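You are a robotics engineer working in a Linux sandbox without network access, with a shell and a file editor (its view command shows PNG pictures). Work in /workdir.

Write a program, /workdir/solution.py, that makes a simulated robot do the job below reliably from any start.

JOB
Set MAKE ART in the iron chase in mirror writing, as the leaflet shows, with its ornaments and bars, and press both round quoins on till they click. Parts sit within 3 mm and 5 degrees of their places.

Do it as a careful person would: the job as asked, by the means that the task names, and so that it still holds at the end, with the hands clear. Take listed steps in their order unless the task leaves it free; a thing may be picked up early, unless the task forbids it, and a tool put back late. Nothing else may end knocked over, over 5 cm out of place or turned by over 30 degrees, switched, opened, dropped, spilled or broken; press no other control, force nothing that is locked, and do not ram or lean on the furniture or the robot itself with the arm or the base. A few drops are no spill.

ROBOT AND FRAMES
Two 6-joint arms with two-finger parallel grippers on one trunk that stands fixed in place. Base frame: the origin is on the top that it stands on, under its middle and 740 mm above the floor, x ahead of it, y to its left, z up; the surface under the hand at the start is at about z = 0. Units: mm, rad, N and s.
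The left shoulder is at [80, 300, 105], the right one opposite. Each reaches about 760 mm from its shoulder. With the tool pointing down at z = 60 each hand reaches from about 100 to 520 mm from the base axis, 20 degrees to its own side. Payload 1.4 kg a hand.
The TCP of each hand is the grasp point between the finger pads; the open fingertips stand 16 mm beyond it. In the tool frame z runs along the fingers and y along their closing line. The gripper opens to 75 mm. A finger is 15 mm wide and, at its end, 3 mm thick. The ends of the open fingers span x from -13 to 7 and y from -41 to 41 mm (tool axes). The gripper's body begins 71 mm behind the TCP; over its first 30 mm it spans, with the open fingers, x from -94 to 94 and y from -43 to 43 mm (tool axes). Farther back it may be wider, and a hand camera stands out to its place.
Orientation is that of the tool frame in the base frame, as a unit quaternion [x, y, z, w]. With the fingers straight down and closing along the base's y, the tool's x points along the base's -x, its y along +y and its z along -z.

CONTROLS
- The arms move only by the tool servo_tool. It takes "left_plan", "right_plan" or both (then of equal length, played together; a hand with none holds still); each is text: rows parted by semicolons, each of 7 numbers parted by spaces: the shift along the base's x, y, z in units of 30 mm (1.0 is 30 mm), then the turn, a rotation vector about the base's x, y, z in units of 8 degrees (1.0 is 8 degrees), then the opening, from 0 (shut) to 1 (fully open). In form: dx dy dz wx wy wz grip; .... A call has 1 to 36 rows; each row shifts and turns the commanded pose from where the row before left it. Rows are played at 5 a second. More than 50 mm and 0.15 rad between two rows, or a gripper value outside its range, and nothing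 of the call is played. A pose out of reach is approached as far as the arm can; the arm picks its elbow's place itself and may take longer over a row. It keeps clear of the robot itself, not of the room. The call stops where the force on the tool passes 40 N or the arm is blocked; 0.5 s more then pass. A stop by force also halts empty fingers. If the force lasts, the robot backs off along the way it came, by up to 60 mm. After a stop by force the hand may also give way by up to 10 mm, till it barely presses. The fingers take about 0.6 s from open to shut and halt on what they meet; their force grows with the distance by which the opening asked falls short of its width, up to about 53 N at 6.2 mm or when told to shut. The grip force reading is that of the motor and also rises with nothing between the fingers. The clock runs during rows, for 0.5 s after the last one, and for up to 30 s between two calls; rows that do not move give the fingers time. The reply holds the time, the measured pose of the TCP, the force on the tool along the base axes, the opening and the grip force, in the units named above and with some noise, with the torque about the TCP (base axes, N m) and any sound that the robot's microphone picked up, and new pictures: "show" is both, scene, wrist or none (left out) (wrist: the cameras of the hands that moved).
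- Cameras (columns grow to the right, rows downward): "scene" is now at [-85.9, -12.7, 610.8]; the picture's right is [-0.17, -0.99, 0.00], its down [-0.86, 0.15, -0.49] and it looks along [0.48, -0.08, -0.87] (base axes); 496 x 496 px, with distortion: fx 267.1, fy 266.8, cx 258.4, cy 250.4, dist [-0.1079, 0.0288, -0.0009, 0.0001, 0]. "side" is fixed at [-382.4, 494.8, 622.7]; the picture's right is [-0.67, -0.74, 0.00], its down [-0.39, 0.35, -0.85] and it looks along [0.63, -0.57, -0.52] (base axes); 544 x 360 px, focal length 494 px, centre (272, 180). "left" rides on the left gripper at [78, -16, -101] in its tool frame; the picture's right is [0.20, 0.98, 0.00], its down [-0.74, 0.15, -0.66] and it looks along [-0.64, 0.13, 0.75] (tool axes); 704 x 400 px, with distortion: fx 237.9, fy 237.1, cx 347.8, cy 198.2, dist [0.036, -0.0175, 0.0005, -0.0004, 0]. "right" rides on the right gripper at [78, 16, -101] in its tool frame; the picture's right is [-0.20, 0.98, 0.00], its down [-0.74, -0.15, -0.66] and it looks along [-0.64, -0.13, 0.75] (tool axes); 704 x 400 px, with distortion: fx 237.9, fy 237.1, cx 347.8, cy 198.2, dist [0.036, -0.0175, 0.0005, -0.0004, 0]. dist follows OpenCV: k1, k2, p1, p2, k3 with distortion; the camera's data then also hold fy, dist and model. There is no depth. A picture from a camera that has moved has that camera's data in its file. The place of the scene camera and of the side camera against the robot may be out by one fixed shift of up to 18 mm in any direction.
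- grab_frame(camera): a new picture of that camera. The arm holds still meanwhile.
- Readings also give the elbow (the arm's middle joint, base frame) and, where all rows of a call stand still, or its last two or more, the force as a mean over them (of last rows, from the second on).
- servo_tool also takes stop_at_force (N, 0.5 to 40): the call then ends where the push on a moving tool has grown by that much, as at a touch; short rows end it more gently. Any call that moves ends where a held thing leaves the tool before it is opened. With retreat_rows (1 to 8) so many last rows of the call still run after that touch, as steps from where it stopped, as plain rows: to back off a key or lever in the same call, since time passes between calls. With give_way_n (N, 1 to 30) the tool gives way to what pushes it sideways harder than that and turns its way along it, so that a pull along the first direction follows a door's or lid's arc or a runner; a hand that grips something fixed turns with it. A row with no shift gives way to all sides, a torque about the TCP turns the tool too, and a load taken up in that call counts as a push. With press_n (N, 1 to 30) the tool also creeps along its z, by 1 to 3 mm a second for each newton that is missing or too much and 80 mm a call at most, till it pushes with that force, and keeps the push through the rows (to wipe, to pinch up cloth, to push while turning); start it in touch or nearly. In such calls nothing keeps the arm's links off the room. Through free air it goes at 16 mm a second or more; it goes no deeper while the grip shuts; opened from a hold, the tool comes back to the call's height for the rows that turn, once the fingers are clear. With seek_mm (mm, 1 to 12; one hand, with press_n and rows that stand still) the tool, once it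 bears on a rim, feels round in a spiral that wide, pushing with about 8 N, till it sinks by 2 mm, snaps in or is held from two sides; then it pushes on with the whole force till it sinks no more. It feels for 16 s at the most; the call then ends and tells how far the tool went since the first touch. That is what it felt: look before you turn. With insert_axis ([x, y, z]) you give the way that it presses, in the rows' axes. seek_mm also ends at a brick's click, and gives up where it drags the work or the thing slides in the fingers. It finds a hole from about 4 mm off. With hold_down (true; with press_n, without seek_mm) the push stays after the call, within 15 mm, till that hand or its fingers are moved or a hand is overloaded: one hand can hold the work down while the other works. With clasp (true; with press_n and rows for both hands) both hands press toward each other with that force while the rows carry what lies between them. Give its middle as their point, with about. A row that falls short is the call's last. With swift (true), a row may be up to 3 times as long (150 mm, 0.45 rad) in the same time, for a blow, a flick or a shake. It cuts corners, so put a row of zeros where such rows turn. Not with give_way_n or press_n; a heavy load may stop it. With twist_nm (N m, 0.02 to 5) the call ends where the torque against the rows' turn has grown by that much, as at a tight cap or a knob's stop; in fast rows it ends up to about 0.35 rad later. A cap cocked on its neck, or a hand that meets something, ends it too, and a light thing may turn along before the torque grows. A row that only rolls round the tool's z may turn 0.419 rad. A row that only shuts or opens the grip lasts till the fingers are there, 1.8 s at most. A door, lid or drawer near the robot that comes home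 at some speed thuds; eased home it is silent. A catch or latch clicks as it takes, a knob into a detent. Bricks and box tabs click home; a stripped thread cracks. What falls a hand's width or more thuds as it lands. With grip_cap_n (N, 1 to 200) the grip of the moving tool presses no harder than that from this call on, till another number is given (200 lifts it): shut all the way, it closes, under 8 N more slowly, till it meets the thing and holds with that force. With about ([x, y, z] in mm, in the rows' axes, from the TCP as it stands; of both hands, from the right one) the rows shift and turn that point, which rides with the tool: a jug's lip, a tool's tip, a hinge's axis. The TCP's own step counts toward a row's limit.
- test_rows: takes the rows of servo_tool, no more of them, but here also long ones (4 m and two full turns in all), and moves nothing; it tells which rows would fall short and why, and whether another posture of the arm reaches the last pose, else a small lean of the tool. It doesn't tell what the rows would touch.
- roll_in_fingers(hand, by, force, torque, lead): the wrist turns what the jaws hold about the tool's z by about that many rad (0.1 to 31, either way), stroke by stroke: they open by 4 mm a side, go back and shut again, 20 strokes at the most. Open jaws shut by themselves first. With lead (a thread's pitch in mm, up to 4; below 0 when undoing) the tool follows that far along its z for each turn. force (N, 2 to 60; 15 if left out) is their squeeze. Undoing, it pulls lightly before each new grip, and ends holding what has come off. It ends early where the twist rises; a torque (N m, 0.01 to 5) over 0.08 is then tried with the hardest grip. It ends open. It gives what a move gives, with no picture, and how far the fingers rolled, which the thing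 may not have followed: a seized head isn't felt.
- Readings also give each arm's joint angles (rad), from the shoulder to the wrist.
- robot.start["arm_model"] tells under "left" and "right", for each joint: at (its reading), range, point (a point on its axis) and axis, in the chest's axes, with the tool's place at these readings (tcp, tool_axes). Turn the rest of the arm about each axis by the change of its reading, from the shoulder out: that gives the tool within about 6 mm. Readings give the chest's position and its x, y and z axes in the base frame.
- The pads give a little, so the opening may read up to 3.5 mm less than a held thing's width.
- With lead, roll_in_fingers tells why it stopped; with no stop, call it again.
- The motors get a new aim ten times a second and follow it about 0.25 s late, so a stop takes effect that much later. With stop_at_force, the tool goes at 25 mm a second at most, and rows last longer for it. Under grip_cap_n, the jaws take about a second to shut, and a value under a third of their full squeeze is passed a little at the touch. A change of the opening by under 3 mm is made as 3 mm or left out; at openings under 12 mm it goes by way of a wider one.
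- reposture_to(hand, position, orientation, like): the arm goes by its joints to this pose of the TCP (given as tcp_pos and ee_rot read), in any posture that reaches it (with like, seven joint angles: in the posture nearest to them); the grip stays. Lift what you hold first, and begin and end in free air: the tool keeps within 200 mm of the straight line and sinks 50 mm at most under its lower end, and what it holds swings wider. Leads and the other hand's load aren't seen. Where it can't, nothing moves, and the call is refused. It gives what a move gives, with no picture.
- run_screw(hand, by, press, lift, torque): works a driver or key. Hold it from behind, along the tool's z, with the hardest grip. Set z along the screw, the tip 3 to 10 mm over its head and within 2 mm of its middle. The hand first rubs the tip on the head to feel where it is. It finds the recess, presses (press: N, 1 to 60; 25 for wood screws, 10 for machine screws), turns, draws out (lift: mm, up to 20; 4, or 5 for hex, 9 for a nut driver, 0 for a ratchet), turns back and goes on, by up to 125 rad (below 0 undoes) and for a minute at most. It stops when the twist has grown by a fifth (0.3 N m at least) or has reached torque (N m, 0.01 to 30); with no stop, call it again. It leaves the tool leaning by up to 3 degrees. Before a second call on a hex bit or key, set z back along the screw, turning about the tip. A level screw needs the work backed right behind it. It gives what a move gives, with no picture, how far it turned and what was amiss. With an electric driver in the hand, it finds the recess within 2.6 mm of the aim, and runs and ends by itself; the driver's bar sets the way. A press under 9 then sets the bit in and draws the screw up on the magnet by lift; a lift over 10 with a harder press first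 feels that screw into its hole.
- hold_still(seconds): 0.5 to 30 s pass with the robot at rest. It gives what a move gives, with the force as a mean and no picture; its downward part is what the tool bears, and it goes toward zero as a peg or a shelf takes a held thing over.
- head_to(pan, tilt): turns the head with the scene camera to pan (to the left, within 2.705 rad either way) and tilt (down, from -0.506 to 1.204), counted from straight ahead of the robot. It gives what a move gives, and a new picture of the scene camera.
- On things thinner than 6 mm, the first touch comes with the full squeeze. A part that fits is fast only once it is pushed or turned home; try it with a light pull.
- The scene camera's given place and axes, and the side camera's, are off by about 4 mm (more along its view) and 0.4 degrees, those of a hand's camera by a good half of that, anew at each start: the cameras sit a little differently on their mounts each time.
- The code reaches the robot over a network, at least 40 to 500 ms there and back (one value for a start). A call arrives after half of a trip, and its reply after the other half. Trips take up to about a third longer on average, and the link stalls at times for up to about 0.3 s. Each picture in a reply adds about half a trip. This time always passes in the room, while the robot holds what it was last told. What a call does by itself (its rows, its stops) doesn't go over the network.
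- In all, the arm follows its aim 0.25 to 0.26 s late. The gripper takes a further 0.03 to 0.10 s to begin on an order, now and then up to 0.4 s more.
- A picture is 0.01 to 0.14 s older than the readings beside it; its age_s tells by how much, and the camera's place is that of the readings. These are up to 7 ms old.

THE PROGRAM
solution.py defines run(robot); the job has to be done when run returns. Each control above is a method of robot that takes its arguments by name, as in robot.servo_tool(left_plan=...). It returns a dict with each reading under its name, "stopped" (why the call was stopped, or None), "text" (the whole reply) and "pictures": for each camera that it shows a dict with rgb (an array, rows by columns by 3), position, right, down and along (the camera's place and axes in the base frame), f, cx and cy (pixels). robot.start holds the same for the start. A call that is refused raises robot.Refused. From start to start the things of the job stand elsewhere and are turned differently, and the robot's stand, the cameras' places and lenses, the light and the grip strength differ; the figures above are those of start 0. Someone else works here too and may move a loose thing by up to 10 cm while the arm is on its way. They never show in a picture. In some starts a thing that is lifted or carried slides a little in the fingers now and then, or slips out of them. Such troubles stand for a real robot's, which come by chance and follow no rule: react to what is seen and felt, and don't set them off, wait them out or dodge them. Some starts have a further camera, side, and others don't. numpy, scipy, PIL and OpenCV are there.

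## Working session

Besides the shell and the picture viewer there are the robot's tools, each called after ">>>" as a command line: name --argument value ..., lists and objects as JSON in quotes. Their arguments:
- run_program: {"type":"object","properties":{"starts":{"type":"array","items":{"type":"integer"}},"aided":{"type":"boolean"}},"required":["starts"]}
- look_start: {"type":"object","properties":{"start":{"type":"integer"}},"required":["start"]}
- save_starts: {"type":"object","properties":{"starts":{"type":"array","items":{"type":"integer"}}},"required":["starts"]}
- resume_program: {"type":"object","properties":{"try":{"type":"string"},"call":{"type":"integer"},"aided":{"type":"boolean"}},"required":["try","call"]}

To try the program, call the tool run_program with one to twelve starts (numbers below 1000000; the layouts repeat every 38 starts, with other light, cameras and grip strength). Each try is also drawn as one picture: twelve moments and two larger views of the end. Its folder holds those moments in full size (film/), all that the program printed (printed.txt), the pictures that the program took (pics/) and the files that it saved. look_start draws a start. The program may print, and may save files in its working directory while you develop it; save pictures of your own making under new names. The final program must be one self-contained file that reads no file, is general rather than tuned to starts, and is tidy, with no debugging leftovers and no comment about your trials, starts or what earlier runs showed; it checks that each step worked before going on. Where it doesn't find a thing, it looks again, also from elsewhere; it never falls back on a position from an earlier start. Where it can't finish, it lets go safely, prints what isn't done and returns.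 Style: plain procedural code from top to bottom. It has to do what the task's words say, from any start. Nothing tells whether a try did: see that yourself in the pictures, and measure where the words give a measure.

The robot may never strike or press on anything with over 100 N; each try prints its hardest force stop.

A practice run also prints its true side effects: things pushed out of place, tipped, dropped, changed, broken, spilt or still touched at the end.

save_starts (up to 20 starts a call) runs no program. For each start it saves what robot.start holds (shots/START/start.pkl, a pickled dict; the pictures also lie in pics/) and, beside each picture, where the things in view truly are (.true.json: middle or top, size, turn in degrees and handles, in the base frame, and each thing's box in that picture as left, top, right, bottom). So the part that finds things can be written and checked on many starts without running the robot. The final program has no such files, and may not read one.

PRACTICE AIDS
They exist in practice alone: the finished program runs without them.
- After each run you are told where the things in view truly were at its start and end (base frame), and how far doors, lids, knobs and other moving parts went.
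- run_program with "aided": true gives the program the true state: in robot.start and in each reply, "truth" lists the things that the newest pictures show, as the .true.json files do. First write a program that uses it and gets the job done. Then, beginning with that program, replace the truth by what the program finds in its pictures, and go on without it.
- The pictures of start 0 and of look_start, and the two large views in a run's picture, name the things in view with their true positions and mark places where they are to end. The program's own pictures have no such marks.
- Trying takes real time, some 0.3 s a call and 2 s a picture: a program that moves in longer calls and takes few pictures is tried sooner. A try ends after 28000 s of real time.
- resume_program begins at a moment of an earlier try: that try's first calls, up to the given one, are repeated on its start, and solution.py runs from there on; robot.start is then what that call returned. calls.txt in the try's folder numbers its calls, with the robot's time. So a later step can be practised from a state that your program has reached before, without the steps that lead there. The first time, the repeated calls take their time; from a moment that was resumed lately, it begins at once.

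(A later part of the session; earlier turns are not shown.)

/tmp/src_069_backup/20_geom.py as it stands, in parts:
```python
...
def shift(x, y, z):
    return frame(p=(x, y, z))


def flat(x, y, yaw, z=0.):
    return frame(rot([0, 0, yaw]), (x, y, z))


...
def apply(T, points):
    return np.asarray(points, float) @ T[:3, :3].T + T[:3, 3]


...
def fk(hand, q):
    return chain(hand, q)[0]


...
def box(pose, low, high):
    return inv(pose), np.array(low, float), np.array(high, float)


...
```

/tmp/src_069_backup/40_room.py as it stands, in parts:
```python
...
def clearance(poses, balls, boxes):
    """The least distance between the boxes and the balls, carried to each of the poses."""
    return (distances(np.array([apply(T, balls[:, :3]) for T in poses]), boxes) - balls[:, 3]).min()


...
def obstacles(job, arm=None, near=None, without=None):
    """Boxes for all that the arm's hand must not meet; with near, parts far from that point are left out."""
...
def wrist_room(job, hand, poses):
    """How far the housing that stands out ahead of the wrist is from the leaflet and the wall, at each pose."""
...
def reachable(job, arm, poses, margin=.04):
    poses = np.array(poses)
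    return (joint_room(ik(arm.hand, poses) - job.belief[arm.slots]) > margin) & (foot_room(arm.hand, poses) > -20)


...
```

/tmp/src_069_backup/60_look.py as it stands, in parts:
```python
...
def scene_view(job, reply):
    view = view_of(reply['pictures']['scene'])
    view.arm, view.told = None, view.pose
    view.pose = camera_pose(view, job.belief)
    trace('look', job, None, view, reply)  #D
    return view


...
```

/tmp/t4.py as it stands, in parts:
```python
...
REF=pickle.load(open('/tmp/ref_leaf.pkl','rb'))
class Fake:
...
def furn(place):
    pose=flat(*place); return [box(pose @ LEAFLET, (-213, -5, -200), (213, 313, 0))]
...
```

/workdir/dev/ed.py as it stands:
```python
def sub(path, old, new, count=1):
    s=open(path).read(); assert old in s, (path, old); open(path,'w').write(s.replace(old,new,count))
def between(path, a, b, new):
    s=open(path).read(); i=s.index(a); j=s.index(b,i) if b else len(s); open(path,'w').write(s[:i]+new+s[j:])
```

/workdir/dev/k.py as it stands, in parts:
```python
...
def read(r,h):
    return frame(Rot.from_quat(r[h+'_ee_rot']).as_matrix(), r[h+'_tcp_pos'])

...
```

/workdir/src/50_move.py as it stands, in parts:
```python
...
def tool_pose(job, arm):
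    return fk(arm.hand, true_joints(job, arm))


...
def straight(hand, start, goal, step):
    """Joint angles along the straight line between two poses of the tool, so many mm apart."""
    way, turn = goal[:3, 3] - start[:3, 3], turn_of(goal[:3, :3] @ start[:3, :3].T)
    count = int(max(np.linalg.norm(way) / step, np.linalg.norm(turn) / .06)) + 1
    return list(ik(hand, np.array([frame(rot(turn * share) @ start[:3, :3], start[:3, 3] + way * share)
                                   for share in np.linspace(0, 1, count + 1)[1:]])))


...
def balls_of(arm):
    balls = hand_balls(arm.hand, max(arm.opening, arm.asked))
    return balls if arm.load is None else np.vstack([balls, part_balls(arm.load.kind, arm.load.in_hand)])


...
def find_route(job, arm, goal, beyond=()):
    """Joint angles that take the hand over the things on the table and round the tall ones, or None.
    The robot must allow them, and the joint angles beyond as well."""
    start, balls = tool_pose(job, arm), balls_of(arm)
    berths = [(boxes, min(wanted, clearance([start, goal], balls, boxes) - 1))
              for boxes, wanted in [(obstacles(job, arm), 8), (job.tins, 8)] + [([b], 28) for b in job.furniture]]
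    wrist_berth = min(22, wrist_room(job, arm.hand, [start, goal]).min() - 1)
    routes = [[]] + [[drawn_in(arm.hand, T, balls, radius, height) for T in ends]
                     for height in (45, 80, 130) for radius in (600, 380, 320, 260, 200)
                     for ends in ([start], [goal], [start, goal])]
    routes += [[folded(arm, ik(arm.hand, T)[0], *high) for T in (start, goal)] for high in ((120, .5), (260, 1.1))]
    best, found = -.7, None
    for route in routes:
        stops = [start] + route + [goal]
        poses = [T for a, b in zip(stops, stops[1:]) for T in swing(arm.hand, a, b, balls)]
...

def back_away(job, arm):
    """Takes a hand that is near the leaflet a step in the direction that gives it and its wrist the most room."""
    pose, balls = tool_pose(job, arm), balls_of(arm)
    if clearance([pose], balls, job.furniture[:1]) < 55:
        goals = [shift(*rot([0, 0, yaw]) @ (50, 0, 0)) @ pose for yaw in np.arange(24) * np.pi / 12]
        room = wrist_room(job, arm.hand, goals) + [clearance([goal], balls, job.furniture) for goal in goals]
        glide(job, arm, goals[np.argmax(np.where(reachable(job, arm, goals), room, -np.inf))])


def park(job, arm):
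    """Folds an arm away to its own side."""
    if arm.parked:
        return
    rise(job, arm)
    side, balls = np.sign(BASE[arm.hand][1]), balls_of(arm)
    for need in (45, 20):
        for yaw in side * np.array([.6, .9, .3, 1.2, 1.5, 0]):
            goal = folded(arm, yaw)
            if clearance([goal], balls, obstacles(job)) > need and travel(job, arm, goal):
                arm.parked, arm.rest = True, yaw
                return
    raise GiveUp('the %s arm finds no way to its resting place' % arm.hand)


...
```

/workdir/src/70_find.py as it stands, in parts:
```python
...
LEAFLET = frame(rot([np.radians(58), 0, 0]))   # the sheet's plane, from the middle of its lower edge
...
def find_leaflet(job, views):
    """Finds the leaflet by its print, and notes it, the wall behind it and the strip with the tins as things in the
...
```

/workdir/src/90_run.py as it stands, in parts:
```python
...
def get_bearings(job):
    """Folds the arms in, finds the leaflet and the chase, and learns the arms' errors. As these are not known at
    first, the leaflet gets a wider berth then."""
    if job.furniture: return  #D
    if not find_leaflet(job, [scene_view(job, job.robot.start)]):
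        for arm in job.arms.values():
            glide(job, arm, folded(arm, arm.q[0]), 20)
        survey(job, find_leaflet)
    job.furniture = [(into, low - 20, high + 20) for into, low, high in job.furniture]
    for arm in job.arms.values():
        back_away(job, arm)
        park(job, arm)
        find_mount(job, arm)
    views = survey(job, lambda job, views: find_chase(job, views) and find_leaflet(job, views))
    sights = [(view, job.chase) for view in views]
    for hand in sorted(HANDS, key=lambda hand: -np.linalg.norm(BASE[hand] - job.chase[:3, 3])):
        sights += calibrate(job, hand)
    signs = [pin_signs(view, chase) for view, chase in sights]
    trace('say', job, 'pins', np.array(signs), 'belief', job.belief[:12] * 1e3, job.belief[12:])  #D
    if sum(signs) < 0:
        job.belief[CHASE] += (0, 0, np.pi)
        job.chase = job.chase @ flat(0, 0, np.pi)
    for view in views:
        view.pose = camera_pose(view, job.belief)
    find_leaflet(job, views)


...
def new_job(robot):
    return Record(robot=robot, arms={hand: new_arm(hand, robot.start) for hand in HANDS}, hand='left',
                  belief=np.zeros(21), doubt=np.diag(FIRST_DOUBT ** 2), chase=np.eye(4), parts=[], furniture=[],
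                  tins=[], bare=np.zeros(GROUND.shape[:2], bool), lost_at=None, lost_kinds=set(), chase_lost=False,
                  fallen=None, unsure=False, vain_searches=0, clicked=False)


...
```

```bash
cd /workdir; cat /tmp/t4.py; cat src/40_room.py; cat src/70_find.py; ls shots | tr '\n' ' '
```

```text
exec(open('/workdir/dev/scenes.py').read())
REF=pickle.load(open('/tmp/ref_leaf.pkl','rb'))
class Fake:
    def test_rows(self,**k): return {'text':''}
def furn(place):
    pose=flat(*place); return [box(pose @ LEAFLET, (-213, -5, -200), (213, 313, 0))]
def travel(job,arm,goal):
    J=find_route(job,arm,goal)
    if J is None: return False
    job.J=[arm.q]+J; return True
def rise(*a): pass
if __name__=='__main__':
  for n in list(range(38))+[4060,4032,2072,4039]:
    st=pickle.load(open(f'/workdir/shots/{n}/start.pkl','rb')); r=Fake(); r.start=st
    job=new_job(r); find_leaflet(job,[scene_view(job,st)])
    for arm in job.arms.values():
        park(job,arm); P=[fk(arm.hand,q) for q in job.J]; b=balls_of(arm)
        c=[clearance([T],b,furn(REF[n%38])) for T in P]; w=wrist_room(Record(furniture=furn(REF[n%38])),arm.hand,P)
        if min(c)<60: print(n,arm.hand,arm.rest,'true',np.round(c)[:9],'est',np.round([clearance([T],b,job.furniture[:1]) for T in P])[:9],'wrist',w.min().round())
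# ---------------------------------------------------------------- room for the hand

def finger_points(opening):
    """Points all over both fingers, in the tool's frame."""
    points = []
    for height in (0, 2, 4, 7, 10, 13, 16, 19, 23, 28, 36, 46, 52, 59, 70):
        thick = np.interp(height, (0, 28.5, 62, 70), (3, 7.5, 21.4, 26))
        back = np.interp(height, (0, 8, 36, 46, 59, 70), (-2, -11, -37, -52, -80, -92))
        for x in np.linspace(back, 6.5, int(min((6.5 - back) / 4, 6)) + 2):
            points += [(x, side * (opening / 2 + depth), 16 - height) for side in (-1, 1) for depth in (0, thick)]
    return np.array(points)


def hand_balls(hand, opening):
    """The hand and wrist as rows of centre and radius, in the tool's frame."""
    fingers = finger_points(opening)
    body = [(x, y, -87, 20) for x in (-74, -52, -30, -8) for y in (-44, -22, 0, 22, 44)]
    body += [(-44, 0, z, 42) for z in (-130, -165, -200, -240)]
    body += [(*MOUNT[hand][1], 18), (50, MOUNT[hand][1][1], -110, 14), (20, MOUNT[hand][1][1], -115, 14)]
    return np.vstack([np.c_[fingers, np.zeros(len(fingers))], body])


def part_balls(kind, pose):
    """Points on a part's lower and upper rim, as balls without radius."""
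    x, y, z = np.array(SIZE[kind]) * (.5, .5, 1)
    rims = [circle(0, 0, h, x, 16) if kind == 'quoin' else outline(corners(x, y, h), 4) for h in (0, z)]
    points = np.vstack([rim[:, :3] for rim in rims] + ([] if kind == 'quoin' else [corners(x, y, 0)]))
    return np.c_[apply(pose, points), np.zeros(len(points))]


def middle_of(kind, pose):
    return apply(pose, (0, 0, SIZE[kind][2] / 2))


def toppled(part):
    return part.pose[2, 2] < .7


def grounded(kind, R, point=(0, 0, 0)):
    """The pose of a part that is turned by R and touches the level of a point, with its middle over that point."""
    rims = part_balls(kind, np.eye(4))[:, :3] * (1, 1, GLYPH_TOP / BLOCK_TOP if kind in GLYPHS else 1)
    return frame(R, point - middle_of(kind, frame(R)) * (1, 1, 0) - (0, 0, (rims @ R[2]).min()))


def at_rest(kind, pose, level=0.):
    """The pose in which a part comes to lie on a level, on the side that is lowest now."""
    if pose[2, 2] > .7:
        return levelled(pose, level)
    up = pose[2, :3]
    side = up * (1, 1, 0) if kind == 'quoin' and abs(up[2]) < .7 else up * (np.abs(up) == np.abs(up).max())
    R = pose[:3, :3] @ rot(np.cross(side / np.linalg.norm(side), up))
    return grounded(kind, R, np.r_[middle_of(kind, pose)[:2], level])


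def lie_of(part):
    """The pose of a part as it lies, without its place and its turn about the upright."""
    R = at_rest(part.kind, part.pose)[:3, :3]
    x, y, _ = R[:, 2 if abs(R[2, 2]) < .7 else 0]
    return grounded(part.kind, rot([0, 0, -np.arctan2(y, x)]) @ R)


def distances(points, boxes):
    """How far each point is from the nearest box; inside one it is below zero."""
    least = np.full(points.shape[:-1], np.inf)
    for into, low, high in boxes:
        local = apply(into, points)
        beyond = np.maximum(low - local, local - high)
        least = np.minimum(least, np.linalg.norm(np.maximum(beyond, 0), axis=-1) + np.minimum(beyond.max(-1), 0))
    return least


def clearance(poses, balls, boxes):
    """The least distance between the boxes and the balls, carried to each of the poses."""
    return (distances(np.array([apply(T, balls[:, :3]) for T in poses]), boxes) - balls[:, 3]).min()


def lowest(pose, balls):
    return (apply(pose, balls[:, :3])[:, 2] - balls[:, 3]).min()


def robot_boxes():
    """The mast of the head, and the feet of the arms on their thin plates."""
    boxes = [box(flat(0, 0, yaw), (-52, -52, -50), (52, 22, 60)) for yaw in np.arange(8) * np.pi / 4]
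    boxes.append(box(frame(rot([0, -.28, 0]), (0, 0, 40)), (-32, -32, 0), (32, 32, 600)))
    for hand in HANDS:
        foot = shift(*BASE[hand][:2], 0)
        boxes += [box(foot, (-52, -52, -50), (52, 52, 150)), box(foot, (-42, -105, -50), (42, 105, 3))]
    return boxes


def drawn_back(boxes, part):
    """The boxes, each made so much narrower that it is clear of a part which seems to reach into it."""
    rim = part_balls(part.kind, part.pose)[:, :3] * (1, 1, 0) - (0, 0, 25)
    backs = [max(0., 5 - distances(rim, [one]).min()) * np.array([1, 1, 0]) for one in boxes]
    return [(into, low + back, high - back) for (into, low, high), back in zip(boxes, backs)]


def pose_of(job, part):
    return part.pose if part.seat is None else job.chase @ part.seat


def obstacles(job, arm=None, near=None, without=None):
    """Boxes for all that the arm's hand must not meet; with near, parts far from that point are left out."""
    boxes = drawn_back(robot_boxes(), without) if without is not None and without.seat is None else robot_boxes()
    boxes += job.furniture + chase_boxes(job.chase)[:4]
    boxes += [box(flat(*BASE[other.hand][:2], other.rest), (-170, -65, 125), (265, 65, 480))
              for other in job.arms.values() if arm is not None and other is not arm]
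    boxes += [box(job.chase, (x - 3, y - 3, 0), (x + 3, y + 3, PIN_TOP)) for x, y in PINS]
    for part in job.parts:
        if part is without or part.held:
            continue
        pose = pose_of(job, part)
        if near is None or np.linalg.norm(pose[:2, 3] - near[:2]) < 220:
            into, low, high = part_box(part.kind, pose)
            boxes.append((into, low, high + (0, 0, 1.5 if part.kind in GLYPHS else 0)))
    return boxes


def foot_room(hand, poses):
    """About how much nearer to the foot of an arm the robot would let this hand come, at each of the poses."""
    balls = np.array([(-20, 22, -54, 108), (-20, -22, -54, 108), (*MOUNT[hand][1], 76), (-2, 0, 6, 75)])
    points = np.einsum('pij,nj->pni', poses[:, :3, :3], balls[:, :3]) + poses[:, None, :3, 3]
    points -= np.where(points[..., 1:2] > 0, BASE['left'], BASE['right'])
    points[..., 2] = np.maximum(points[..., 2] - 19, 0)
    return (np.linalg.norm(points, axis=2) - balls[:, 3]).min(1)


def wrist_room(job, hand, poses):
    """How far the housing that stands out ahead of the wrist is from the leaflet and the wall, at each pose."""
    poses = np.array(poses)
    joints = ik(hand, poses)
    yaw, pitch = joints[:, 0], joints[:, 1:4].sum(1)
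    ahead = np.c_[np.cos(yaw) * np.cos(pitch), np.sin(yaw) * np.cos(pitch), -np.sin(pitch)]
    return distances(poses[:, :3, :3] @ WRIST_AT + poses[:, :3, 3] + 50 * ahead, job.furniture) - 55


def reachable(job, arm, poses, margin=.04):
    poses = np.array(poses)
    return (joint_room(ik(arm.hand, poses) - job.belief[arm.slots]) > margin) & (foot_room(arm.hand, poses) > -20)


def raised(pose, by):
    return shift(0, 0, by) @ pose


# ---------------------------------------------------------------- finding the chase, the leaflet and the parts

GROUND = np.stack(np.meshgrid(np.arange(-200., 801, 10), np.arange(-850., 851, 10), 0., indexing='ij'), -1)[:, :, 0]
LEAFLET = frame(rot([np.radians(58), 0, 0]))   # the sheet's plane, from the middle of its lower edge
# Level strokes on the sheet, as x from, x to and y, that run over its print and over bare paper.
INKED = ((-190, 10, 293), (-199, -199, 267), (-95, -95, 266), (9, 9, 266), (113, 113, 266), (-185, -125, 198),
         (-60, -20, 220), (40, 85, 210), (140, 188, 203), (-197, -197, 132), (-95, -95, 132), (-15, -15, 130),
         (-172, -128, 64), (-62, -28, 60), (28, 80, 88), (28, 80, 60), (125, 190, 90), (125, 190, 50))
BLANK = ((35, 200, 293), (-180, -180, 268), (40, 40, 264), (-200, 200, 242), (-103, -103, 205), (0, 0, 209),
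         (105, 105, 207), (-200, 200, 153), (-70, -70, 132), (10, 95, 127), (-200, -10, 108), (-102, -102, 57),
         (-2, -2, 64), (-200, 200, 18))
TABLE_TINT = np.array([0, .15, .23])   # logs of the table's red, green and blue against its red
TOUCH = np.ones((3, 3), np.uint8)


def sort_colours(view):
    """Sorts a picture's pixels by their colour against the table's, the bluest of its large bright areas.
    If glare burns the table out, its usual tint stands in, and all that is burnt out counts as table."""
    logs = np.log(cv2.GaussianBlur(view.rgb, (0, 0), .8) + 10)
    some = logs[::4, ::4][view.free[::4, ::4] > 0]
    some = some[some[:, 1] > np.percentile(some[:, 1], 90) - .6]
    order = np.argsort(some[:, 2] - some[:, 0])
    table, blue = np.median(some[order[int(.82 * len(order)):int(.96 * len(order))]], 0), logs[..., 2]
    ink = np.clip((cv2.dilate(blue, np.ones((31, 31))) - blue - .1) / .3, 0, 1)
    if table[2] > np.log(255):
        table = table[0] + TABLE_TINT
        logs = np.where(blue[..., None] > np.log(255), table, logs)
    logs = logs - table
    light, warm, red = logs[..., 0], logs[..., 0] - logs[..., 2], logs[..., 0] - logs[..., 1]
    colours = {'table': (abs(warm) < .11) & (abs(red) < .1) & (light > -.8),
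               'iron': (abs(warm - .23) < .12) & (abs(red - .13) < .07) & (light > -.8) & (light < .1),
               'ink': cv2.GaussianBlur(ink, (0, 0), 1.5),
               'block': (warm > .5) & (red > .35 * warm) & (red < .51 * warm),
               'long bar': (warm > .65) & (red > .52 * warm) & (red < .68 * warm),
               'side bar': warm < -.35,
               'quoin': (warm > .8) & (red > .15 * warm) & (red < .34 * warm),
               'diamond': (warm > .7) & (red > .68 * warm),
               'tree': red < .3 * warm - .2,
               'relief': np.exp(light - np.maximum(0, red - .35)),
               'seen': np.ones_like(light)}
    view.colours = {name: (mask * view.free).astype(np.float32) for name, mask in colours.items()}


def colour_at(view, points, *names):
    """How much of these colours the view shows at points of the base frame, given as rows and columns."""
    if not hasattr(view, 'colours'):
        sort_colours(view)
    uv = pixels(view, apply(inv(view.pose), points))
    return [sample(view.colours[name], uv) for name in names]


def search_flat(score, low, high):
    """The x, y and turn within a range that score best. score takes a stack of poses."""
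    random = np.random.default_rng(1)
    tries, spread = random.uniform(low, high, (12000, 3)), np.array([20, 20, .12])
    for _ in range(8):
        poses = np.tile(np.eye(4), (len(tries), 1, 1))
        poses[:, :3, :3], poses[:, :2, 3] = Rotation.from_euler('z', tries[:, 2:]).as_matrix(), tries[:, :2]
        scores = np.concatenate([score(some) for some in np.array_split(poses, len(poses) // 1000)])
        best = tries[np.argsort(-scores)[:25]]
        tries, spread = np.vstack([best, np.repeat(best, 40, 0) + random.normal(size=(1000, 3)) * spread]), .65 * spread
    return best[0], scores.max()


def shown_share(views, poses, points, name):
    """For each pose, the share of its points that the views show in a colour."""
    placed = np.einsum('pij,nj->pni', poses[:, :3, :3], points) + poses[:, None, :3, 3]
    return np.mean([colour_at(view, placed, name)[0].mean(1) for view in views], 0)


def find_chase(job, views):
    """Finds the chase in the scene camera's pictures, up to a half turn. Tells whether it did."""
    rim = outline(corners(OUTER[0] - 7, OUTER[1] - 7, WALL_TOP), 20)[:, :3]
    around = outline(corners(OUTER[0] + 14, OUTER[1] + 14, 4), 22)[:, :3]
    middle = outline(corners(45, 35, FLOOR), 40)[:, :3]
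    place, score = search_flat(
        lambda poses: shown_share(views, poses, rim, 'iron') + shown_share(views, poses, around, 'table')
        - shown_share(views, poses, np.vstack([rim, middle]), 'table'), (50, -500, 0), (600, 500, np.pi))
    trace('say', job, 'chase found', place, score)  #D
    place[2] = job.belief[CHASE][2] + wrap(place[2] - job.belief[CHASE][2], np.pi)
    job.belief[CHASE], job.chase = place, flat(*place)
    job.doubt[CHASE], job.doubt[:, CHASE] = 0, 0
    job.doubt[CHASE, CHASE] = np.diag(FIRST_DOUBT[CHASE] ** 2)
    return score > .9 and any([see_chase(job, view) for view in views])


def pin_signs(view, chase):
    """How much more the view shows pins where this pose of the chase has them than where a half turn has."""
    signs = []
    for pose in (chase, chase @ flat(0, 0, np.pi)):
        for (x, y), along in zip(PINS, ((0, 1, 0), (1, 0, 0))):
            points = np.array([[(x, y, z) + step * np.array(along) for z in (6, 9, 12, 15, 17)]
                               for step in np.arange(-14, 15, 2)])
            shade, seen = colour_at(view, apply(pose, points), 'relief', 'seen')
            shade = np.log(shade + .05)
            bump = np.abs(shade[4:-4] - (shade[:-8] + shade[8:]) / 2).mean(1)
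            signs.append(bump[1:-1].max() if seen.min() > .99 else np.nan)
    return np.nansum(np.subtract(signs[:2], signs[2:]))


def strokes(rows, step):
    return apply(LEAFLET, np.array([(x, y, 0) for a, b, y in rows for x in np.linspace(a, b, (b - a) // step + 1)]))


def find_leaflet(job, views):
    """Finds the leaflet by its print, and notes it, the wall behind it and the strip with the tins as things in the
    way. As its columns look alike, a closer search follows the first."""
    inked, blank = strokes(INKED, 20), strokes(BLANK, 30)
    place = np.array([500, 0, -np.pi / 2])
    for span in ((300, 600, 1.1), (140, 140, .35)):
        place, score = search_flat(
            lambda poses: shown_share(views, poses, inked, 'ink') - shown_share(views, poses, blank, 'ink'),
            place - span, place + span)
    trace('say', job, 'leaflet found', place, score)  #D
    if score < .45:
        return False
    pose = flat(*place)
    job.furniture = [box(pose @ LEAFLET, (-218, -10, -200), (218, 320, 6)),
                     box(pose, (-2000, 205, 0), (2000, 900, 900))]
    job.tins = [box(pose, (-2000, 50, 0), (2000, 185, 58))]
    return True


def block_templates():
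    """Each block's face at each turn, on a grid of 1.5 mm: kinds and turns, the face, and its bare wood."""
    grid = np.stack(np.meshgrid(*[np.arange(-19, 20) * 1.5] * 2, indexing='ij'), -1)
    names, faces, woods = [], [], []
    for kind, glyph in SOFT_GLYPHS.items():
        for yaw in np.arange(48) * np.pi / 24:
            local = grid @ rot([0, 0, yaw])[:2, :2]
            names.append((kind, yaw))
            faces.append((np.abs(local) < np.array(SIZE[kind][:2]) / 2 - .3).all(-1).ravel())
            woods.append(1 - sample(glyph, (local + 30) * 5).ravel())
    return names, np.array(faces, np.float32), np.array(woods, np.float32)


TEMPLATES = block_templates()


def read_block(view, near):
    """The kind, pose and merit of the block that fits best about a point of its underside."""
    names, faces, woods = TEMPLATES
    grid = np.stack(np.meshgrid(*[np.arange(-33, 34) * 1.5] * 2, 22., indexing='ij'), -1)[:, :, 0] + near
    relief, table, seen, red, green = [
        np.lib.stride_tricks.sliding_window_view(image, (39, 39)).reshape(29 * 29, -1)
        for image in colour_at(view, grid, 'relief', 'table', 'seen', 'diamond', 'tree')]
    weights = faces / faces.sum(1, keepdims=True)
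    pattern = woods - (weights * woods).sum(1, keepdims=True)
    pattern /= np.sqrt((weights * pattern ** 2).sum(1, keepdims=True))
    spread = np.sqrt(np.maximum(relief ** 2 @ weights.T - (relief @ weights.T) ** 2, .01))
    merit = relief @ (weights * pattern).T / spread - (table + 3 * (1 - seen)) @ weights.T
    for kind, colour in (('diamond', red), ('tree', green)):
        wanted = np.array([name[0] == kind for name in names])
        shown = np.minimum(colour @ weights.T / .08, 1)
        merit -= .3 * np.abs(shown - wanted)
    at, which = np.unravel_index(merit.argmax(), merit.shape)
    x, y = near[:2] + 1.5 * (np.array(divmod(at, 29)) - 14)
    return names[which][0], flat(x, y, names[which][1], near[2]), merit.max()


def ground_under(view):
    """A grid of 3 mm on the table round a hand's camera, and how aslant the camera sees each of its points."""
    grid = np.stack(np.meshgrid(*[np.arange(-110, 111) * 3.] * 2, 0., indexing='ij'), -1)[:, :, 0]
    return grid + (*view.pose[:2, 3], 0), np.linalg.norm(grid, axis=2) / view.pose[2, 3]


def sightings(view):
    """The kind, rough pose and merit of each quoin, bar and upright block that a hand's camera shows well."""
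    grid, slant = ground_under(view)
    steep = slant < 1.6
    wood = cv2.GaussianBlur(colour_at(view, grid + (0, 0, 16), 'block')[0], (0, 0), 4)
    peaks = (wood > .15) & (wood == cv2.dilate(wood, np.ones((9, 9)))) & steep & (cv2.blur(wood, (41, 41)) < .45)
    found = [read_block(view, near) for near in grid[peaks]]
    for kind in ('long bar', 'side bar', 'quoin'):
        mask = (colour_at(view, grid + (0, 0, .65 * SIZE[kind][2]), kind)[0] > .5).astype(np.uint8)
        count, labels = cv2.connectedComponents(cv2.morphologyEx(mask, cv2.MORPH_CLOSE, TOUCH))
        for blob in (labels == k for k in range(1, count) if steep[labels == k].mean() > .5):
            points, flank = grid[blob], SIZE[kind][2] * slant[blob].mean()
            _, sizes, axes = np.linalg.svd(points[:, :2] - points[:, :2].mean(0), full_matrices=False)
            length, width = np.resize(sizes, 2) * np.sqrt(12 / len(points))
            if -17 < length - SIZE[kind][0] < max(17, 8 + flank) and 8 < width < max(36, 22 + flank):
                found.append((kind, flat(*points[:, :2].mean(0), np.arctan2(*axes[0, ::-1])), .8))
    return sorted((sighting for sighting in found if sighting[2] > .67), key=lambda sighting: -sighting[2])


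def new_part(kind, pose):
    """seat is its pose in the chase once it lies there, and place the number of its place in the form."""
    return Record(kind=kind, pose=pose, seat=None, place=None, held=False, relayed=False, flipped=False,
                  done=False, astray=False, merit=0., pushes=[])


def loose_parts(job, kind=None):
    return [part for part in job.parts if part.seat is None and not part.held and kind in (None, part.kind)]


def note_ground(job, view):
    job.bare |= colour_at(view, GROUND, 'table')[0] > .9


def table_top(job):
    """Which points of the ground lie on the table."""
    bare = cv2.morphologyEx(job.bare.astype(np.uint8), cv2.MORPH_OPEN, np.ones((5, 5), np.uint8))
    return cv2.fillConvexPoly(np.zeros_like(bare), cv2.convexHull(cv2.findNonZero(bare)), 1) > 0


def likeliest_lie(job, view, kind, near):
    """The block or quoin, whichever way up, that best explains a patch of colour about a point; or None.
    That can only be told from well above."""
    slant, best, found = (.95, 0., None) if kind == 'quoin' else (1.2, 1.08, None)
    if np.linalg.norm(view.pose[:2, 3] - near[:2]) > slant * view.pose[2, 3]:
        return None
    middle, level = np.array([0, 0, SIZE[kind][2] / 2]), level_at(job, view.arm, near)
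    colour, third = ('quoin', (0, 0, 0)) if kind == 'quoin' else ('block', (0, np.pi / 2, 0))
    rims = part_balls(kind, np.eye(4))[::2, :3] - middle
    for turn in ((np.pi, 0, 0), (np.pi / 2, 0, 0), third):
        lie = grounded(kind, rot(turn), (0, 0, level))
        inner, outer = [apply(lie, middle + rims * (1 + by / np.array(SIZE[kind]))) for by in (-5, 7)]
        place, score = search_flat(
            lambda poses: shown_share([view], poses, inner, colour) - .6 * shown_share([view], poses, outer, colour),
            (*near[:2] - 22, 0), (*near[:2] + 22, 2 * np.pi))
        for yaw in np.arange(12 if kind == 'quoin' and abs(lie[2, 2]) < .7 else 1) * np.pi / 6:
            part = new_part(kind, flat(*place) @ flat(0, 0, yaw) @ lie)
            share = see_loose(job, view, part, 3.)
            trace('say', job, 'lie', kind, turn, score, share)  #D
            if share and share + score / 2 > best:
                best, found = share + score / 2, part
    return found


def note_toppled(job, view, kind):
    """Adds a block that a hand's camera shows on its side or upside down: a small patch of wood in full view."""
    grid, slant = ground_under(view)
    grid = grid + (0, 0, 12)
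    known = [part_box(part.kind, pose_of(job, part)) for part in job.parts if not part.held] + job.furniture
    unknown = (distances(grid, known) > 4) & ~hidden(view.pose[:3, 3], grid.reshape(-1, 3), known).reshape(slant.shape)
    wood, seen = colour_at(view, grid, 'block', 'seen')
    patch = cv2.GaussianBlur(wood * unknown, (0, 0), 4)
    peaks = (patch > .25) & (patch == cv2.dilate(patch, np.ones((13, 13)))) & (slant < 1.3)
    for near in grid[peaks & (cv2.blur(patch, (41, 41)) < .23) & (cv2.blur(seen, (19, 19)) > .93)][:4]:
        part = likeliest_lie(job, view, kind, near)
        if part is not None and distances(middle_of(kind, part.pose), known) > 5:
            return job.parts.append(part)


def note_parts(job, view, without=None):
    """Adds the loose parts that a hand's camera shows to those that are known. Those of a kind that has been lost
    may lie any way up."""
    note_ground(job, view)
    for kind, pose, merit in sightings(view):
        known = job.parts
        twins = [part for part in known
                 if not part.held and np.linalg.norm(middle_of(part.kind, pose_of(job, part))[:2] - pose[:2, 3]) < 22]
        # A glyph that is read from above outweighs the guess that a block has toppled there.
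        rivals = [part for part in twins if not (toppled(part) and {kind, part.kind} <= set(GLYPHS))]
        settled = any(part is without or part.seat is not None or toppled(part)
                      or part.merit >= merit and part.kind != kind for part in rivals)
        unlikely = in_chase(job, pose[:3, 3]) and kind not in job.lost_kinds.intersection(lacking(job))
        in_hand = view.arm.load is not None and view.arm.load.kind == kind
        if settled or unlikely or in_hand or hidden(view.pose[:3, 3], pose[None, :3, 3], job.furniture)[0]:
            continue
        job.parts = [other for other in known if not any(other is twin for twin in twins)]
        if kind == 'quoin' and kind in job.lost_kinds:
            seen = likeliest_lie(job, view, kind, pose[:3, 3])
        else:
            guesses = [new_part(kind, pose @ flat(0, 0, turn)) for turn in ((0, np.pi) if kind in GLYPHS else (0,))]
            seen = next((guess for guess in guesses if see_loose(job, view, guess, 4.)), None)
        if seen is None:
            job.parts = known
            continue
        part = next((rival for rival in rivals if rival.kind == kind), seen)
        turn = min(turns_of(kind), key=lambda turn: abs(yaw_of(inv(part.pose) @ seen.pose @ turn)))
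        part.pose, part.merit = seen.pose @ turn, max(merit, part.merit)
        job.parts.append(part)
    for kind in job.lost_kinds.intersection(lacking(job), GLYPHS):
        note_toppled(job, view, kind)


def scene_views(job, pans):
    return [scene_view(job, job.robot.head_to(pan=float(pan), tilt=1.1)) for pan in pans]


def survey(job, found):
    """Takes pictures with the scene camera, in more and more directions, till found(job, views) holds."""
    pan = job.robot.start['head pan, tilt'][0]
    for pans in ((pan,), (pan + .35, pan - .35), (.7, 0, -.7)):
        views = scene_views(job, pans)
        if found(job, views):
            return views
    raise GiveUp('the scene camera does not show the chase or the leaflet')


def find_chase_again(job):
    for arm in job.arms.values():
        park(job, arm)
    survey(job, find_chase)
    job.chase_lost = False


def calibrate(job, hand):
    """Looks at the chase from several sides, which shows the offsets of the arm's joints. Gives the good views."""
    sights = []
    for x, y, height, turn in ((0, 0, 150, 0), (0, 0, 90, 1.1), (0, 0, 90, -1.1), (-60, 0, 70, 0), (0, 60, 120, .5),
                               (0, -60, 70, -.5), (40, 0, 130, 0), (-40, 40, 160, -.8), (-40, -40, 160, .8)):
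        view = look_at(job, use(job, hand), job.chase[:3, 3] + (x, y, 0), height=height, turn=turn)
        if view is not None and see_chase(job, view):
            sights.append((view, job.chase))
        elif view is not None:
            find_chase_again(job)
        if len(sights) == 5:
            break
    return sights


def lacking(job):
    """The kinds of which fewer parts are known than the form needs."""
    kinds = [place[0] for place in PLACES]
    return [kind for kind in SIZE if sum(part.kind == kind for part in job.parts) < kinds.count(kind)]


def search_table(job, turn):
    """Looks for the parts that are lacking: first where the scene camera shows colour, then where it shows nothing.
    turn is the side from which the hands look."""
    for arm in job.arms.values():
        park(job, arm)
    job.bare[:] = False
    interest = np.ones(job.bare.shape, np.float32)
    for view in scene_views(job, (.7, -.7, 0)):
        note_ground(job, view)
        coloured = sum(colour_at(view, GROUND + (0, 0, 12), 'block', 'long bar', 'side bar', 'quoin'))
        behind = hidden(view.pose[:3, 3], GROUND.reshape(-1, 3), job.furniture).reshape(coloured.shape)
        interest = np.maximum(interest, 300 * coloured * ~behind * (cv2.blur(coloured, (11, 11)) < .4))
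    nearness = {hand: np.linalg.norm(GROUND[..., :2] - BASE[hand][:2], axis=2) for hand in HANDS}
    interest *= table_top(job) & (np.minimum(*nearness.values()) < 680) & (GROUND[..., 0] > -50)
    for _ in range(40):
        interest[job.bare & (interest <= 1) | (distances(GROUND + (0, 0, 8), obstacles(job)) < 16)] = 0
        dense = cv2.GaussianBlur(interest, (0, 0), 3.5)
        if not lacking(job) or dense.max() < .12:
            return
        cell = np.unravel_index(np.argmax(dense * (1 + 3 * (nearness[job.hand] < 420))), dense.shape)
        point = GROUND[cell]
        for hand in sorted(HANDS, key=lambda hand: nearness[hand][cell] - 60 * (hand == job.hand)):
            if look_pose(job, job.arms[hand], point, turn=turn) is not None:
                view = look_at(job, use(job, hand), point, turn=turn)
                if view is not None:
                    note_parts(job, view)
                    break
        interest[np.linalg.norm(GROUND - point, axis=2) < 50] = 0


0 1 10 11 12 13 14 15 16 17 18 19 2 20 2072 21 22 23 24 25 26 27 28 29 3 30 31 32 33 34 35 36 37 4 4032 4039 4055 4060 5 6 7 8 9 
```

```bash
cd /workdir; python3 - <<'E'
import sys; sys.path.insert(0,'dev')
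exec(open('dev/ed.py').read())
import inspect
print(open('dev/ed.py').read())
E
cat dev/scenes.py; cat /tmp/t4055.py; time python3 /tmp/t4.py
```

```text
def sub(path, old, new, count=1):
    s=open(path).read(); assert old in s, (path, old); open(path,'w').write(s.replace(old,new,count))
def between(path, a, b, new):
    s=open(path).read(); i=s.index(a); j=s.index(b,i) if b else len(s); open(path,'w').write(s[:i]+new+s[j:])

exec(open('/workdir/dev/lib.py').read())
def sview(f,gain=1.):
    d=json.load(open(f.replace('.png','.json'))); d['rgb']=np.clip(cv2.imread(f)[:,:,::-1]*float(gain),0,255)
    v=view_of(d); v.arm,v.told=None,v.pose; return v
def job0(): return Record(belief=np.zeros(21),doubt=np.diag(FIRST_DOUBT**2),chase=np.eye(4),parts=[],furniture=[],tins=[])
def trace(what,job,*a):
    if what=='say' and job is not None: job.said=a
TRUE={}
for n in range(38):
    T={}
    for f in glob.glob(f'/workdir/shots/{n}/pics/*.true.json'):
        for t in json.load(open(f))['things']:
            if t['name'] in('leaflet','iron chase'): T[t['name']]=(*t['centre'][:2],np.radians(t['yaw']))
    TRUE[n]=T
EXPO=pickle.load(open('/tmp/expo2.pkl','rb'))
STARTS={}
for (n,c),(ref,d,k) in EXPO.items():
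    if c=='scene':
        fs=sorted(glob.glob(d+'/*_scene.png'),key=lambda f:int(os.path.basename(f).split('_')[0]))
        STARTS[int(n)]=(ref,fs)
exec(open('/workdir/dev/lib.py').read())
def trace(what,job,*a):
    if what=='say': print('   ',*a)
    if what=='fit': print('    fit',a[1],'share %.2f count %d'%(a[2].share,a[2].count))
def sview(f):
    d=json.load(open(f.replace('.png','.json'))); d['rgb']=cv2.imread(f)[:,:,::-1]
    v=view_of(d); v.arm,v.told=None,v.pose; return v
def job0(): return Record(belief=np.zeros(21),doubt=np.diag(FIRST_DOUBT**2),chase=np.eye(4),parts=[],furniture=[],tins=[])
if __name__=='__main__':
    d='/workdir/runs/069_start4055/pics/'
    for ks in ([0],[6],[7,8],[20],[21,22],[23,24,25]):
        print(ks); job=job0(); V=[sview(d+'%03d_scene.png'%k) for k in ks]
        print('  ',find_chase(job,V),find_leaflet(job,V))
    ims=[]
    for k in (0,20,24):
        v=sview(d+'%03d_scene.png'%k); sort_colours(v)
        c=v.colours; ims.append(np.vstack([v.rgb[:,:,::-1],np.dstack([c['table'],c['iron'],c['paper']])*255]))
    cv2.imwrite('/tmp/a.png',np.hstack(ims))
4 right -0.9 true [25. 33. 41. 48. 56. 46. 47. 58. 45.] est [13. 21. 29. 36. 44. 34. 36. 46. 33.] wrist 55.0
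11 right -0.6 true [ 31.  43.  60.  78.  97. 116. 135.] est [ 11.  25.  44.  63.  82. 101. 119.] wrist 33.0
20 right -0.9 true [-23. -14.  -4.   6.  16.  27.  39.  51.  61.] est [-28. -19.  -9.   1.  11.  23.  34.  46.  55.] wrist 13.0
32 right -0.6 true [33. 33. 34. 34. 45. 53. 55. 60. 79.] est [11. 11. 11. 15. 29. 31. 33. 39. 62.] wrist 55.0
4060 right -0.6 true [32. 33. 33. 34. 45. 53. 55. 60. 79.] est [13. 13. 13. 18. 36. 33. 36. 45. 69.] wrist 55.0
4032 right -0.9 true [25. 33. 41. 48. 56. 46. 47. 58. 45.] est [ 3. 10. 17. 25. 32. 29. 32. 34. 24.] wrist 55.0
2072 right -0.9 true [-21. -13.  -5.   4.  12.  22.  32.  42.  52.] est [-21. -13.  -5.   3.  12.  21.  31.  41.  52.] wrist 9.0
4039 right -0.6 true [ 32.  44.  60.  79.  97. 116. 135.] est [ 31.  44.  61.  80.  99. 117. 136.] wrist 34.0
real	0m43.659s
user	0m40.315s
sys	0m0.391s
```

```bash
cd /workdir; cat > /tmp/t9.py <<'E'
exec(open('/tmp/t4.py').read().rsplit("if __name__",1)[0])
for n in list(range(38))+[4060,4032,2072,4039,4055]:
    st=pickle.load(open(f'/workdir/shots/{n}/start.pkl','rb')); r=Fake(); r.start=st
    job=new_job(r); ok=find_leaflet(job,[scene_view(job,st)])
    for arm in job.arms.values():
        T,b=tool_pose(job,arm),balls_of(arm)
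        c=clearance([T],b,job.furniture[:1])
        L=apply(job.furniture[0][0]@T,b[:,:3])
        if c<75: print(n,ok,arm.hand,'clear',c.round(),'true',clearance([T],b,furn(REF[n%38])).round(),'zmin',L[:,2].min().round(),(L[:,2]-b[:,3]).min().round(),'x',L[:,0].min().round(),L[:,0].max().round())
E
python3 /tmp/t9.py
```

```text
4 True right clear 13.0 true 25.0 zmin 19.0 19.0 x 41.0 201.0
11 True right clear 11.0 true 31.0 zmin -54.0 -54.0 x 222.0 383.0
20 True right clear -28.0 true -23.0 zmin -99.0 -99.0 x 190.0 349.0
32 True right clear 11.0 true 33.0 zmin 17.0 17.0 x 87.0 248.0
4060 True right clear 13.0 true 32.0 zmin 19.0 19.0 x 95.0 255.0
4032 True right clear 3.0 true 25.0 zmin 9.0 9.0 x 51.0 211.0
2072 True right clear -21.0 true -21.0 zmin -102.0 -102.0 x 197.0 355.0
4039 True right clear 31.0 true 32.0 zmin -38.0 -38.0 x 235.0 395.0
```

```bash
cd /workdir; python3 - <<'E'
exec(open('dev/ed.py').read())
between('src/50_move.py','def back_away','def park','''def back_away(job, arm):
    """Takes a hand that stands close before the leaflet's face a step straight away from it."""
    pose, balls, into = tool_pose(job, arm), balls_of(arm), job.furniture[0][0]
    if clearance([pose], balls, job.furniture[:1]) < 55 and apply(into @ pose, balls[:, :3])[:, 2].min() > -20:
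        glide(job, arm, shift(*55 * into[2, :3]) @ pose)


''')
sub('src/50_move.py','''    berths = [(boxes, min(wanted, clearance([start, goal], balls, boxes) - 1))
              for boxes, wanted in [(obstacles(job, arm), 8), (job.tins, 8)] + [([b], 28) for b in job.furniture]]
''','''    wishes = [(obstacles(job, arm), 8), (job.tins, 8)] + [([one], job.berth) for one in job.furniture]
    berths = [(boxes, min(wanted, clearance([start, goal], balls, boxes) - 1)) for boxes, wanted in wishes]
''')
sub('src/90_run.py','''    job.furniture = [(into, low - 20, high + 20) for into, low, high in job.furniture]
''','')
sub('src/90_run.py','''    """Folds the arms in, finds the leaflet and the chase, and learns the arms' errors. As these are not known at
    first, the leaflet gets a wider berth then."""''','''    """Folds the arms in, finds the leaflet and the chase, and learns the arms' errors. Once these are known, the
    leaflet needs a smaller berth."""''')
sub('src/90_run.py','''    find_leaflet(job, views)


def choose''','''    find_leaflet(job, views)
    job.berth = 28


def choose''')
sub('src/90_run.py','''fallen=None, unsure=False, vain_searches=0, clicked=False)''','''fallen=None, unsure=False, vain_searches=0, clicked=False, berth=50)''')
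E
cat dev/lib.py | head -20; cat > /tmp/t7.py <<'E'
exec(open('/tmp/t4.py').read().rsplit("if __name__",1)[0])
def glide(job,arm,goal,*a):
    job.pre=[arm.q]+straight(arm.hand,tool_pose(job,arm),goal,12); job.way=goal[:3,3]-tool_pose(job,arm)[:3,3]; job.ok=reachable(job,arm,[goal]); arm.q=job.pre[-1]; arm.aim=arm.q.copy()
for n in list(range(38))+[4060,4032,2072,4039,4055]:
  st=pickle.load(open(f'/workdir/shots/{n}/start.pkl','rb')); r=Fake(); r.start=st
  for err in ((None,(-15,0),(15,0),(0,15),(0,-15)) if n in (4,11,20,32) else (None,)):
    job=new_job(r)
    if err is None: assert find_leaflet(job,[scene_view(job,st)])
    else:
      pose=(flat(*REF[n%38])@shift(*err,0))
      job.furniture = [box(pose @ LEAFLET, (-218, -10, -200), (218, 320, 6)),box(pose, (-2000, 205, 0), (2000, 900, 900))]; job.tins = [box(pose, (-2000, 50, 0), (2000, 185, 58))]
    for arm in job.arms.values():
        job.pre=[]; job.way=np.zeros(3); job.ok=None; back_away(job,arm)
        park(job,arm); P=[fk(arm.hand,q) for q in job.pre+job.J]; b=balls_of(arm)
        c=[clearance([T],b,furn(REF[n%38])) for T in P]; w=wrist_room(Record(furniture=furn(REF[n%38])),arm.hand,P)
        if min(c)<60 or job.pre or abs(arm.rest)!=.6: print(n,err,arm.hand,arm.rest,job.ok,'way',job.way.round(),'true',np.round(c)[:18],'wrist',w[0].round(),w.min().round())
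E
python3 /tmp/t7.py
```

```text
import pickle,time,glob,sys,json,os
exec(''.join(open(f).read() for f in sorted(glob.glob('/workdir/src/*.py'))))
np.set_printoptions(suppress=True,linewidth=220,precision=2)
def trace(*a): pass
def pic(run,k): return sorted([f for f in glob.glob(f'/workdir/runs/{run}/pics/*.png') if not os.path.basename(f).startswith('000_')],key=lambda f:int(os.path.basename(f).split('_')[0]))[k-1-int(open(f'/workdir/runs/{run}/npics.txt').read())]
def load_view(run,rec):
    f=pic(run,rec['call'])
    rgb=cv2.imread(f)[:,:,::-1].astype(np.float32)
    return Record(pose=rec['cam'],K=rec['K'],dist=rec['dist'],rgb=rgb,free=np.ones(rgb.shape[:2],np.uint8))
def draw(view,items,s=2):
    im=cv2.resize(view.rgb[:,:,::-1].astype(np.uint8),None,fx=s,fy=s,interpolation=cv2.INTER_CUBIC)
    for kind,pose in items:
        T=inv(view.pose)@pose;E=edges_of(kind,inv(T)[:3,3])
        for p in pixels(view,apply(T,E[:,:3])): cv2.circle(im,tuple(np.rint((p+.5)*s-.5).astype(int).tolist()),1,(0,255,0),-1)
    return im
def show(run,calls,s=2,out='/workdir/v/a.png',cols=1,crop=None):
    V=pickle.load(open(f'/workdir/runs/{run}/views.pkl','rb'));ims=[]
    for c in calls:
        R=[r for r in V if r['call']==c]
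        if R: im=draw(load_view(run,R[-1]),[(r['kind'],r['pose']) for r in R],s)
4 None right -0.9 [ True] way [-34.  32.  29.] true [ 25.  36.  47.  58.  69.  80.  80.  93. 107. 121. 135. 140. 147. 133. 122. 115. 115. 121.] wrist 70.0 70.0
4 (-15, 0) right -0.6 [ True] way [-34.  32.  29.] true [ 25.  36.  47.  58.  69.  80.  80.  88.  95. 103.  85.  71.  68.  69.  62.  55.  57.  54.] wrist 70.0 70.0
4 (15, 0) right -0.9 [ True] way [-34.  32.  29.] true [ 25.  36.  47.  58.  69.  80.  80.  93. 107. 121. 135. 140. 147. 133. 122. 115. 115. 121.] wrist 70.0 70.0
4 (0, 15) right -0.6 [ True] way [-34.  32.  29.] true [25. 36. 47. 58. 69. 80. 80. 79. 78. 77. 76. 61. 51. 51. 58. 51. 48. 54.] wrist 70.0 63.0
4 (0, -15) right -0.9 [ True] way [-34.  32.  29.] true [ 25.  36.  47.  58.  69.  80.  80.  93. 107. 121. 135. 140. 147. 133. 122. 115. 115. 121.] wrist 70.0 70.0
11 None right -0.6 None way [0. 0. 0.] true [ 31.  43.  60.  78.  97. 116. 135.] wrist 33.0 33.0
11 (-15, 0) right -0.6 None way [0. 0. 0.] true [ 31.  43.  60.  78.  97. 116. 135.] wrist 33.0 33.0
11 (15, 0) right -0.6 None way [0. 0. 0.] true [ 31.  43.  60.  78.  97. 116. 135.] wrist 33.0 33.0
11 (0, 15) right -0.6 None way [0. 0. 0.] true [ 31.  43.  60.  78.  97. 116. 135.] wrist 33.0 33.0
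11 (0, -15) right -0.6 None way [0. 0. 0.] true [ 31.  43.  60.  78.  97. 116. 135.] wrist 33.0 33.0
20 None right -0.9 None way [0. 0. 0.] true [-23. -14.  -4.   6.  16.  27.  39.  51.  61.] wrist 13.0 13.0
20 (-15, 0) right -0.9 None way [0. 0. 0.] true [-23. -14.  -4.   6.  16.  27.  39.  51.  61.] wrist 13.0 13.0
20 (15, 0) right -1.2 None way [0. 0. 0.] true [-23.  -9.   5.  19.  34.  50.  65.  81.  94. 105. 113. 119.] wrist 13.0 13.0
20 (0, 15) right -0.9 None way [0. 0. 0.] true [-23. -14.  -4.   6.  16.  27.  39.  51.  61.] wrist 13.0 13.0
20 (0, -15) right -1.5 None way [0. 0. 0.] true [-23.  -7.  10.  28.  45.  63.  81.  99. 115. 128. 138. 146. 154. 162. 171.] wrist 13.0 13.0
32 None right -0.6 [ True] way [-35.  30.  29.] true [ 33.  44.  55.  66.  77.  88.  88.  87.  86.  86.  88.  83.  83.  86.  77.  74.  83. 104.] wrist 74.0 74.0
32 (-15, 0) right -0.6 [ True] way [-36.  29.  29.] true [ 33.  44.  55.  66.  77.  88.  88.  71.  64.  67.  73.  69.  69.  82. 104.] wrist 74.0 74.0
32 (15, 0) right -0.6 [ True] way [-36.  29.  29.] true [ 33.  44.  55.  66.  77.  88.  88.  71.  64.  67.  73.  69.  69.  82. 104.] wrist 74.0 74.0
32 (0, 15) right -0.6 [ True] way [-36.  29.  29.] true [ 33.  44.  55.  66.  77.  88.  88.  71.  64.  67.  73.  69.  69.  82. 104.] wrist 74.0 74.0
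32 (0, -15) right -0.6 [ True] way [-36.  29.  29.] true [ 33.  44.  55.  66.  77.  88.  88.  87.  86.  86.  88.  83.  82.  86.  77.  74.  83. 104.] wrist 74.0 74.0
4060 None right -0.6 [ True] way [-35.  31.  29.] true [32. 43. 54. 65. 76. 87. 87. 82. 78. 74. 71. 71. 69. 70. 74. 67. 67. 80.] wrist 74.0 74.0
4032 None right -0.9 [ True] way [-33.  33.  29.] true [ 25.  36.  47.  58.  69.  80.  80.  93. 107. 121. 135. 141. 147. 133. 122. 116. 115. 121.] wrist 70.0 70.0
2072 None right -0.9 None way [0. 0. 0.] true [-21. -13.  -5.   4.  12.  22.  32.  42.  52.  61.] wrist 9.0 9.0
4039 None right -0.6 None way [0. 0. 0.] true [ 32.  44.  60.  79.  97. 116. 135.] wrist 34.0 34.0
```

```bash
cd /workdir; nproc; ls runs | wc -l; ls runs | tail -40 | tr '\n' ' '; cat > /tmp/t10.py <<'E'
exec(open('/workdir/dev/scenes.py').read())
from multiprocessing import Pool
def tab(f):
    rgb=cv2.imread(f)[:,:,::-1].astype(np.float32)
    logs = np.log(cv2.GaussianBlur(rgb, (0, 0), .8) + 10)
    some = logs[::4, ::4].reshape(-1,3)
    some = some[some[:, 1] > np.percentile(some[:, 1], 90) - .6]
    order = np.argsort(some[:, 2] - some[:, 0])
    return np.exp(np.median(some[order[int(.82 * len(order)):int(.96 * len(order))]], 0))-10
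def one(d):
    out={}
    for c in ('scene','left','right'):
        fs=sorted(glob.glob(d+f'/pics/*_{c}.png'))[::4]
        if fs:
            t=np.array([tab(f) for f in fs]); out[c]=(len(fs),int((t[:,2]>245).sum()),np.median(t,0).round().tolist())
    return d,out
if __name__=='__main__':
    ds=sorted(glob.glob('/workdir/runs/06[0-9]_start*'))
    with Pool(4) as p:
        for d,out in p.imap(one,ds):
            if any(v[1] for v in out.values()): print(os.path.basename(d),{k:v for k,v in out.items() if v[1]})
    print(len(ds))
E
python3 /tmp/t10.py
```

```text
2
329
065_start3090 065_start3098 065_start3104 065_start3107 065_start3136 065_start3174 066_start4040 066_start4041 066_start4042 066_start4043 066_start4044 066_start4045 066_start4046 066_start4047 066_start4049 066_start4050 066_start4051 067_start4028 067_start4029 067_start4030 067_start4031 067_start4032 067_start4033 067_start4034 067_start4035 067_start4036 067_start4037 067_start4038 069_start2072 069_start4039 069_start4052 069_start4053 069_start4054 069_start4055 069_start4056 069_start4057 069_start4058 069_start4059 069_start4060 069_start4061 065_start3070 {'right': (13, 2, [172.0, 207.0, 238.0])}
066_start4046 {'right': (17, 4, [149.0, 205.0, 237.0])}
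069_start4055 {'scene': (3, 3, [236.0, 255.0, 255.0])}
51
```

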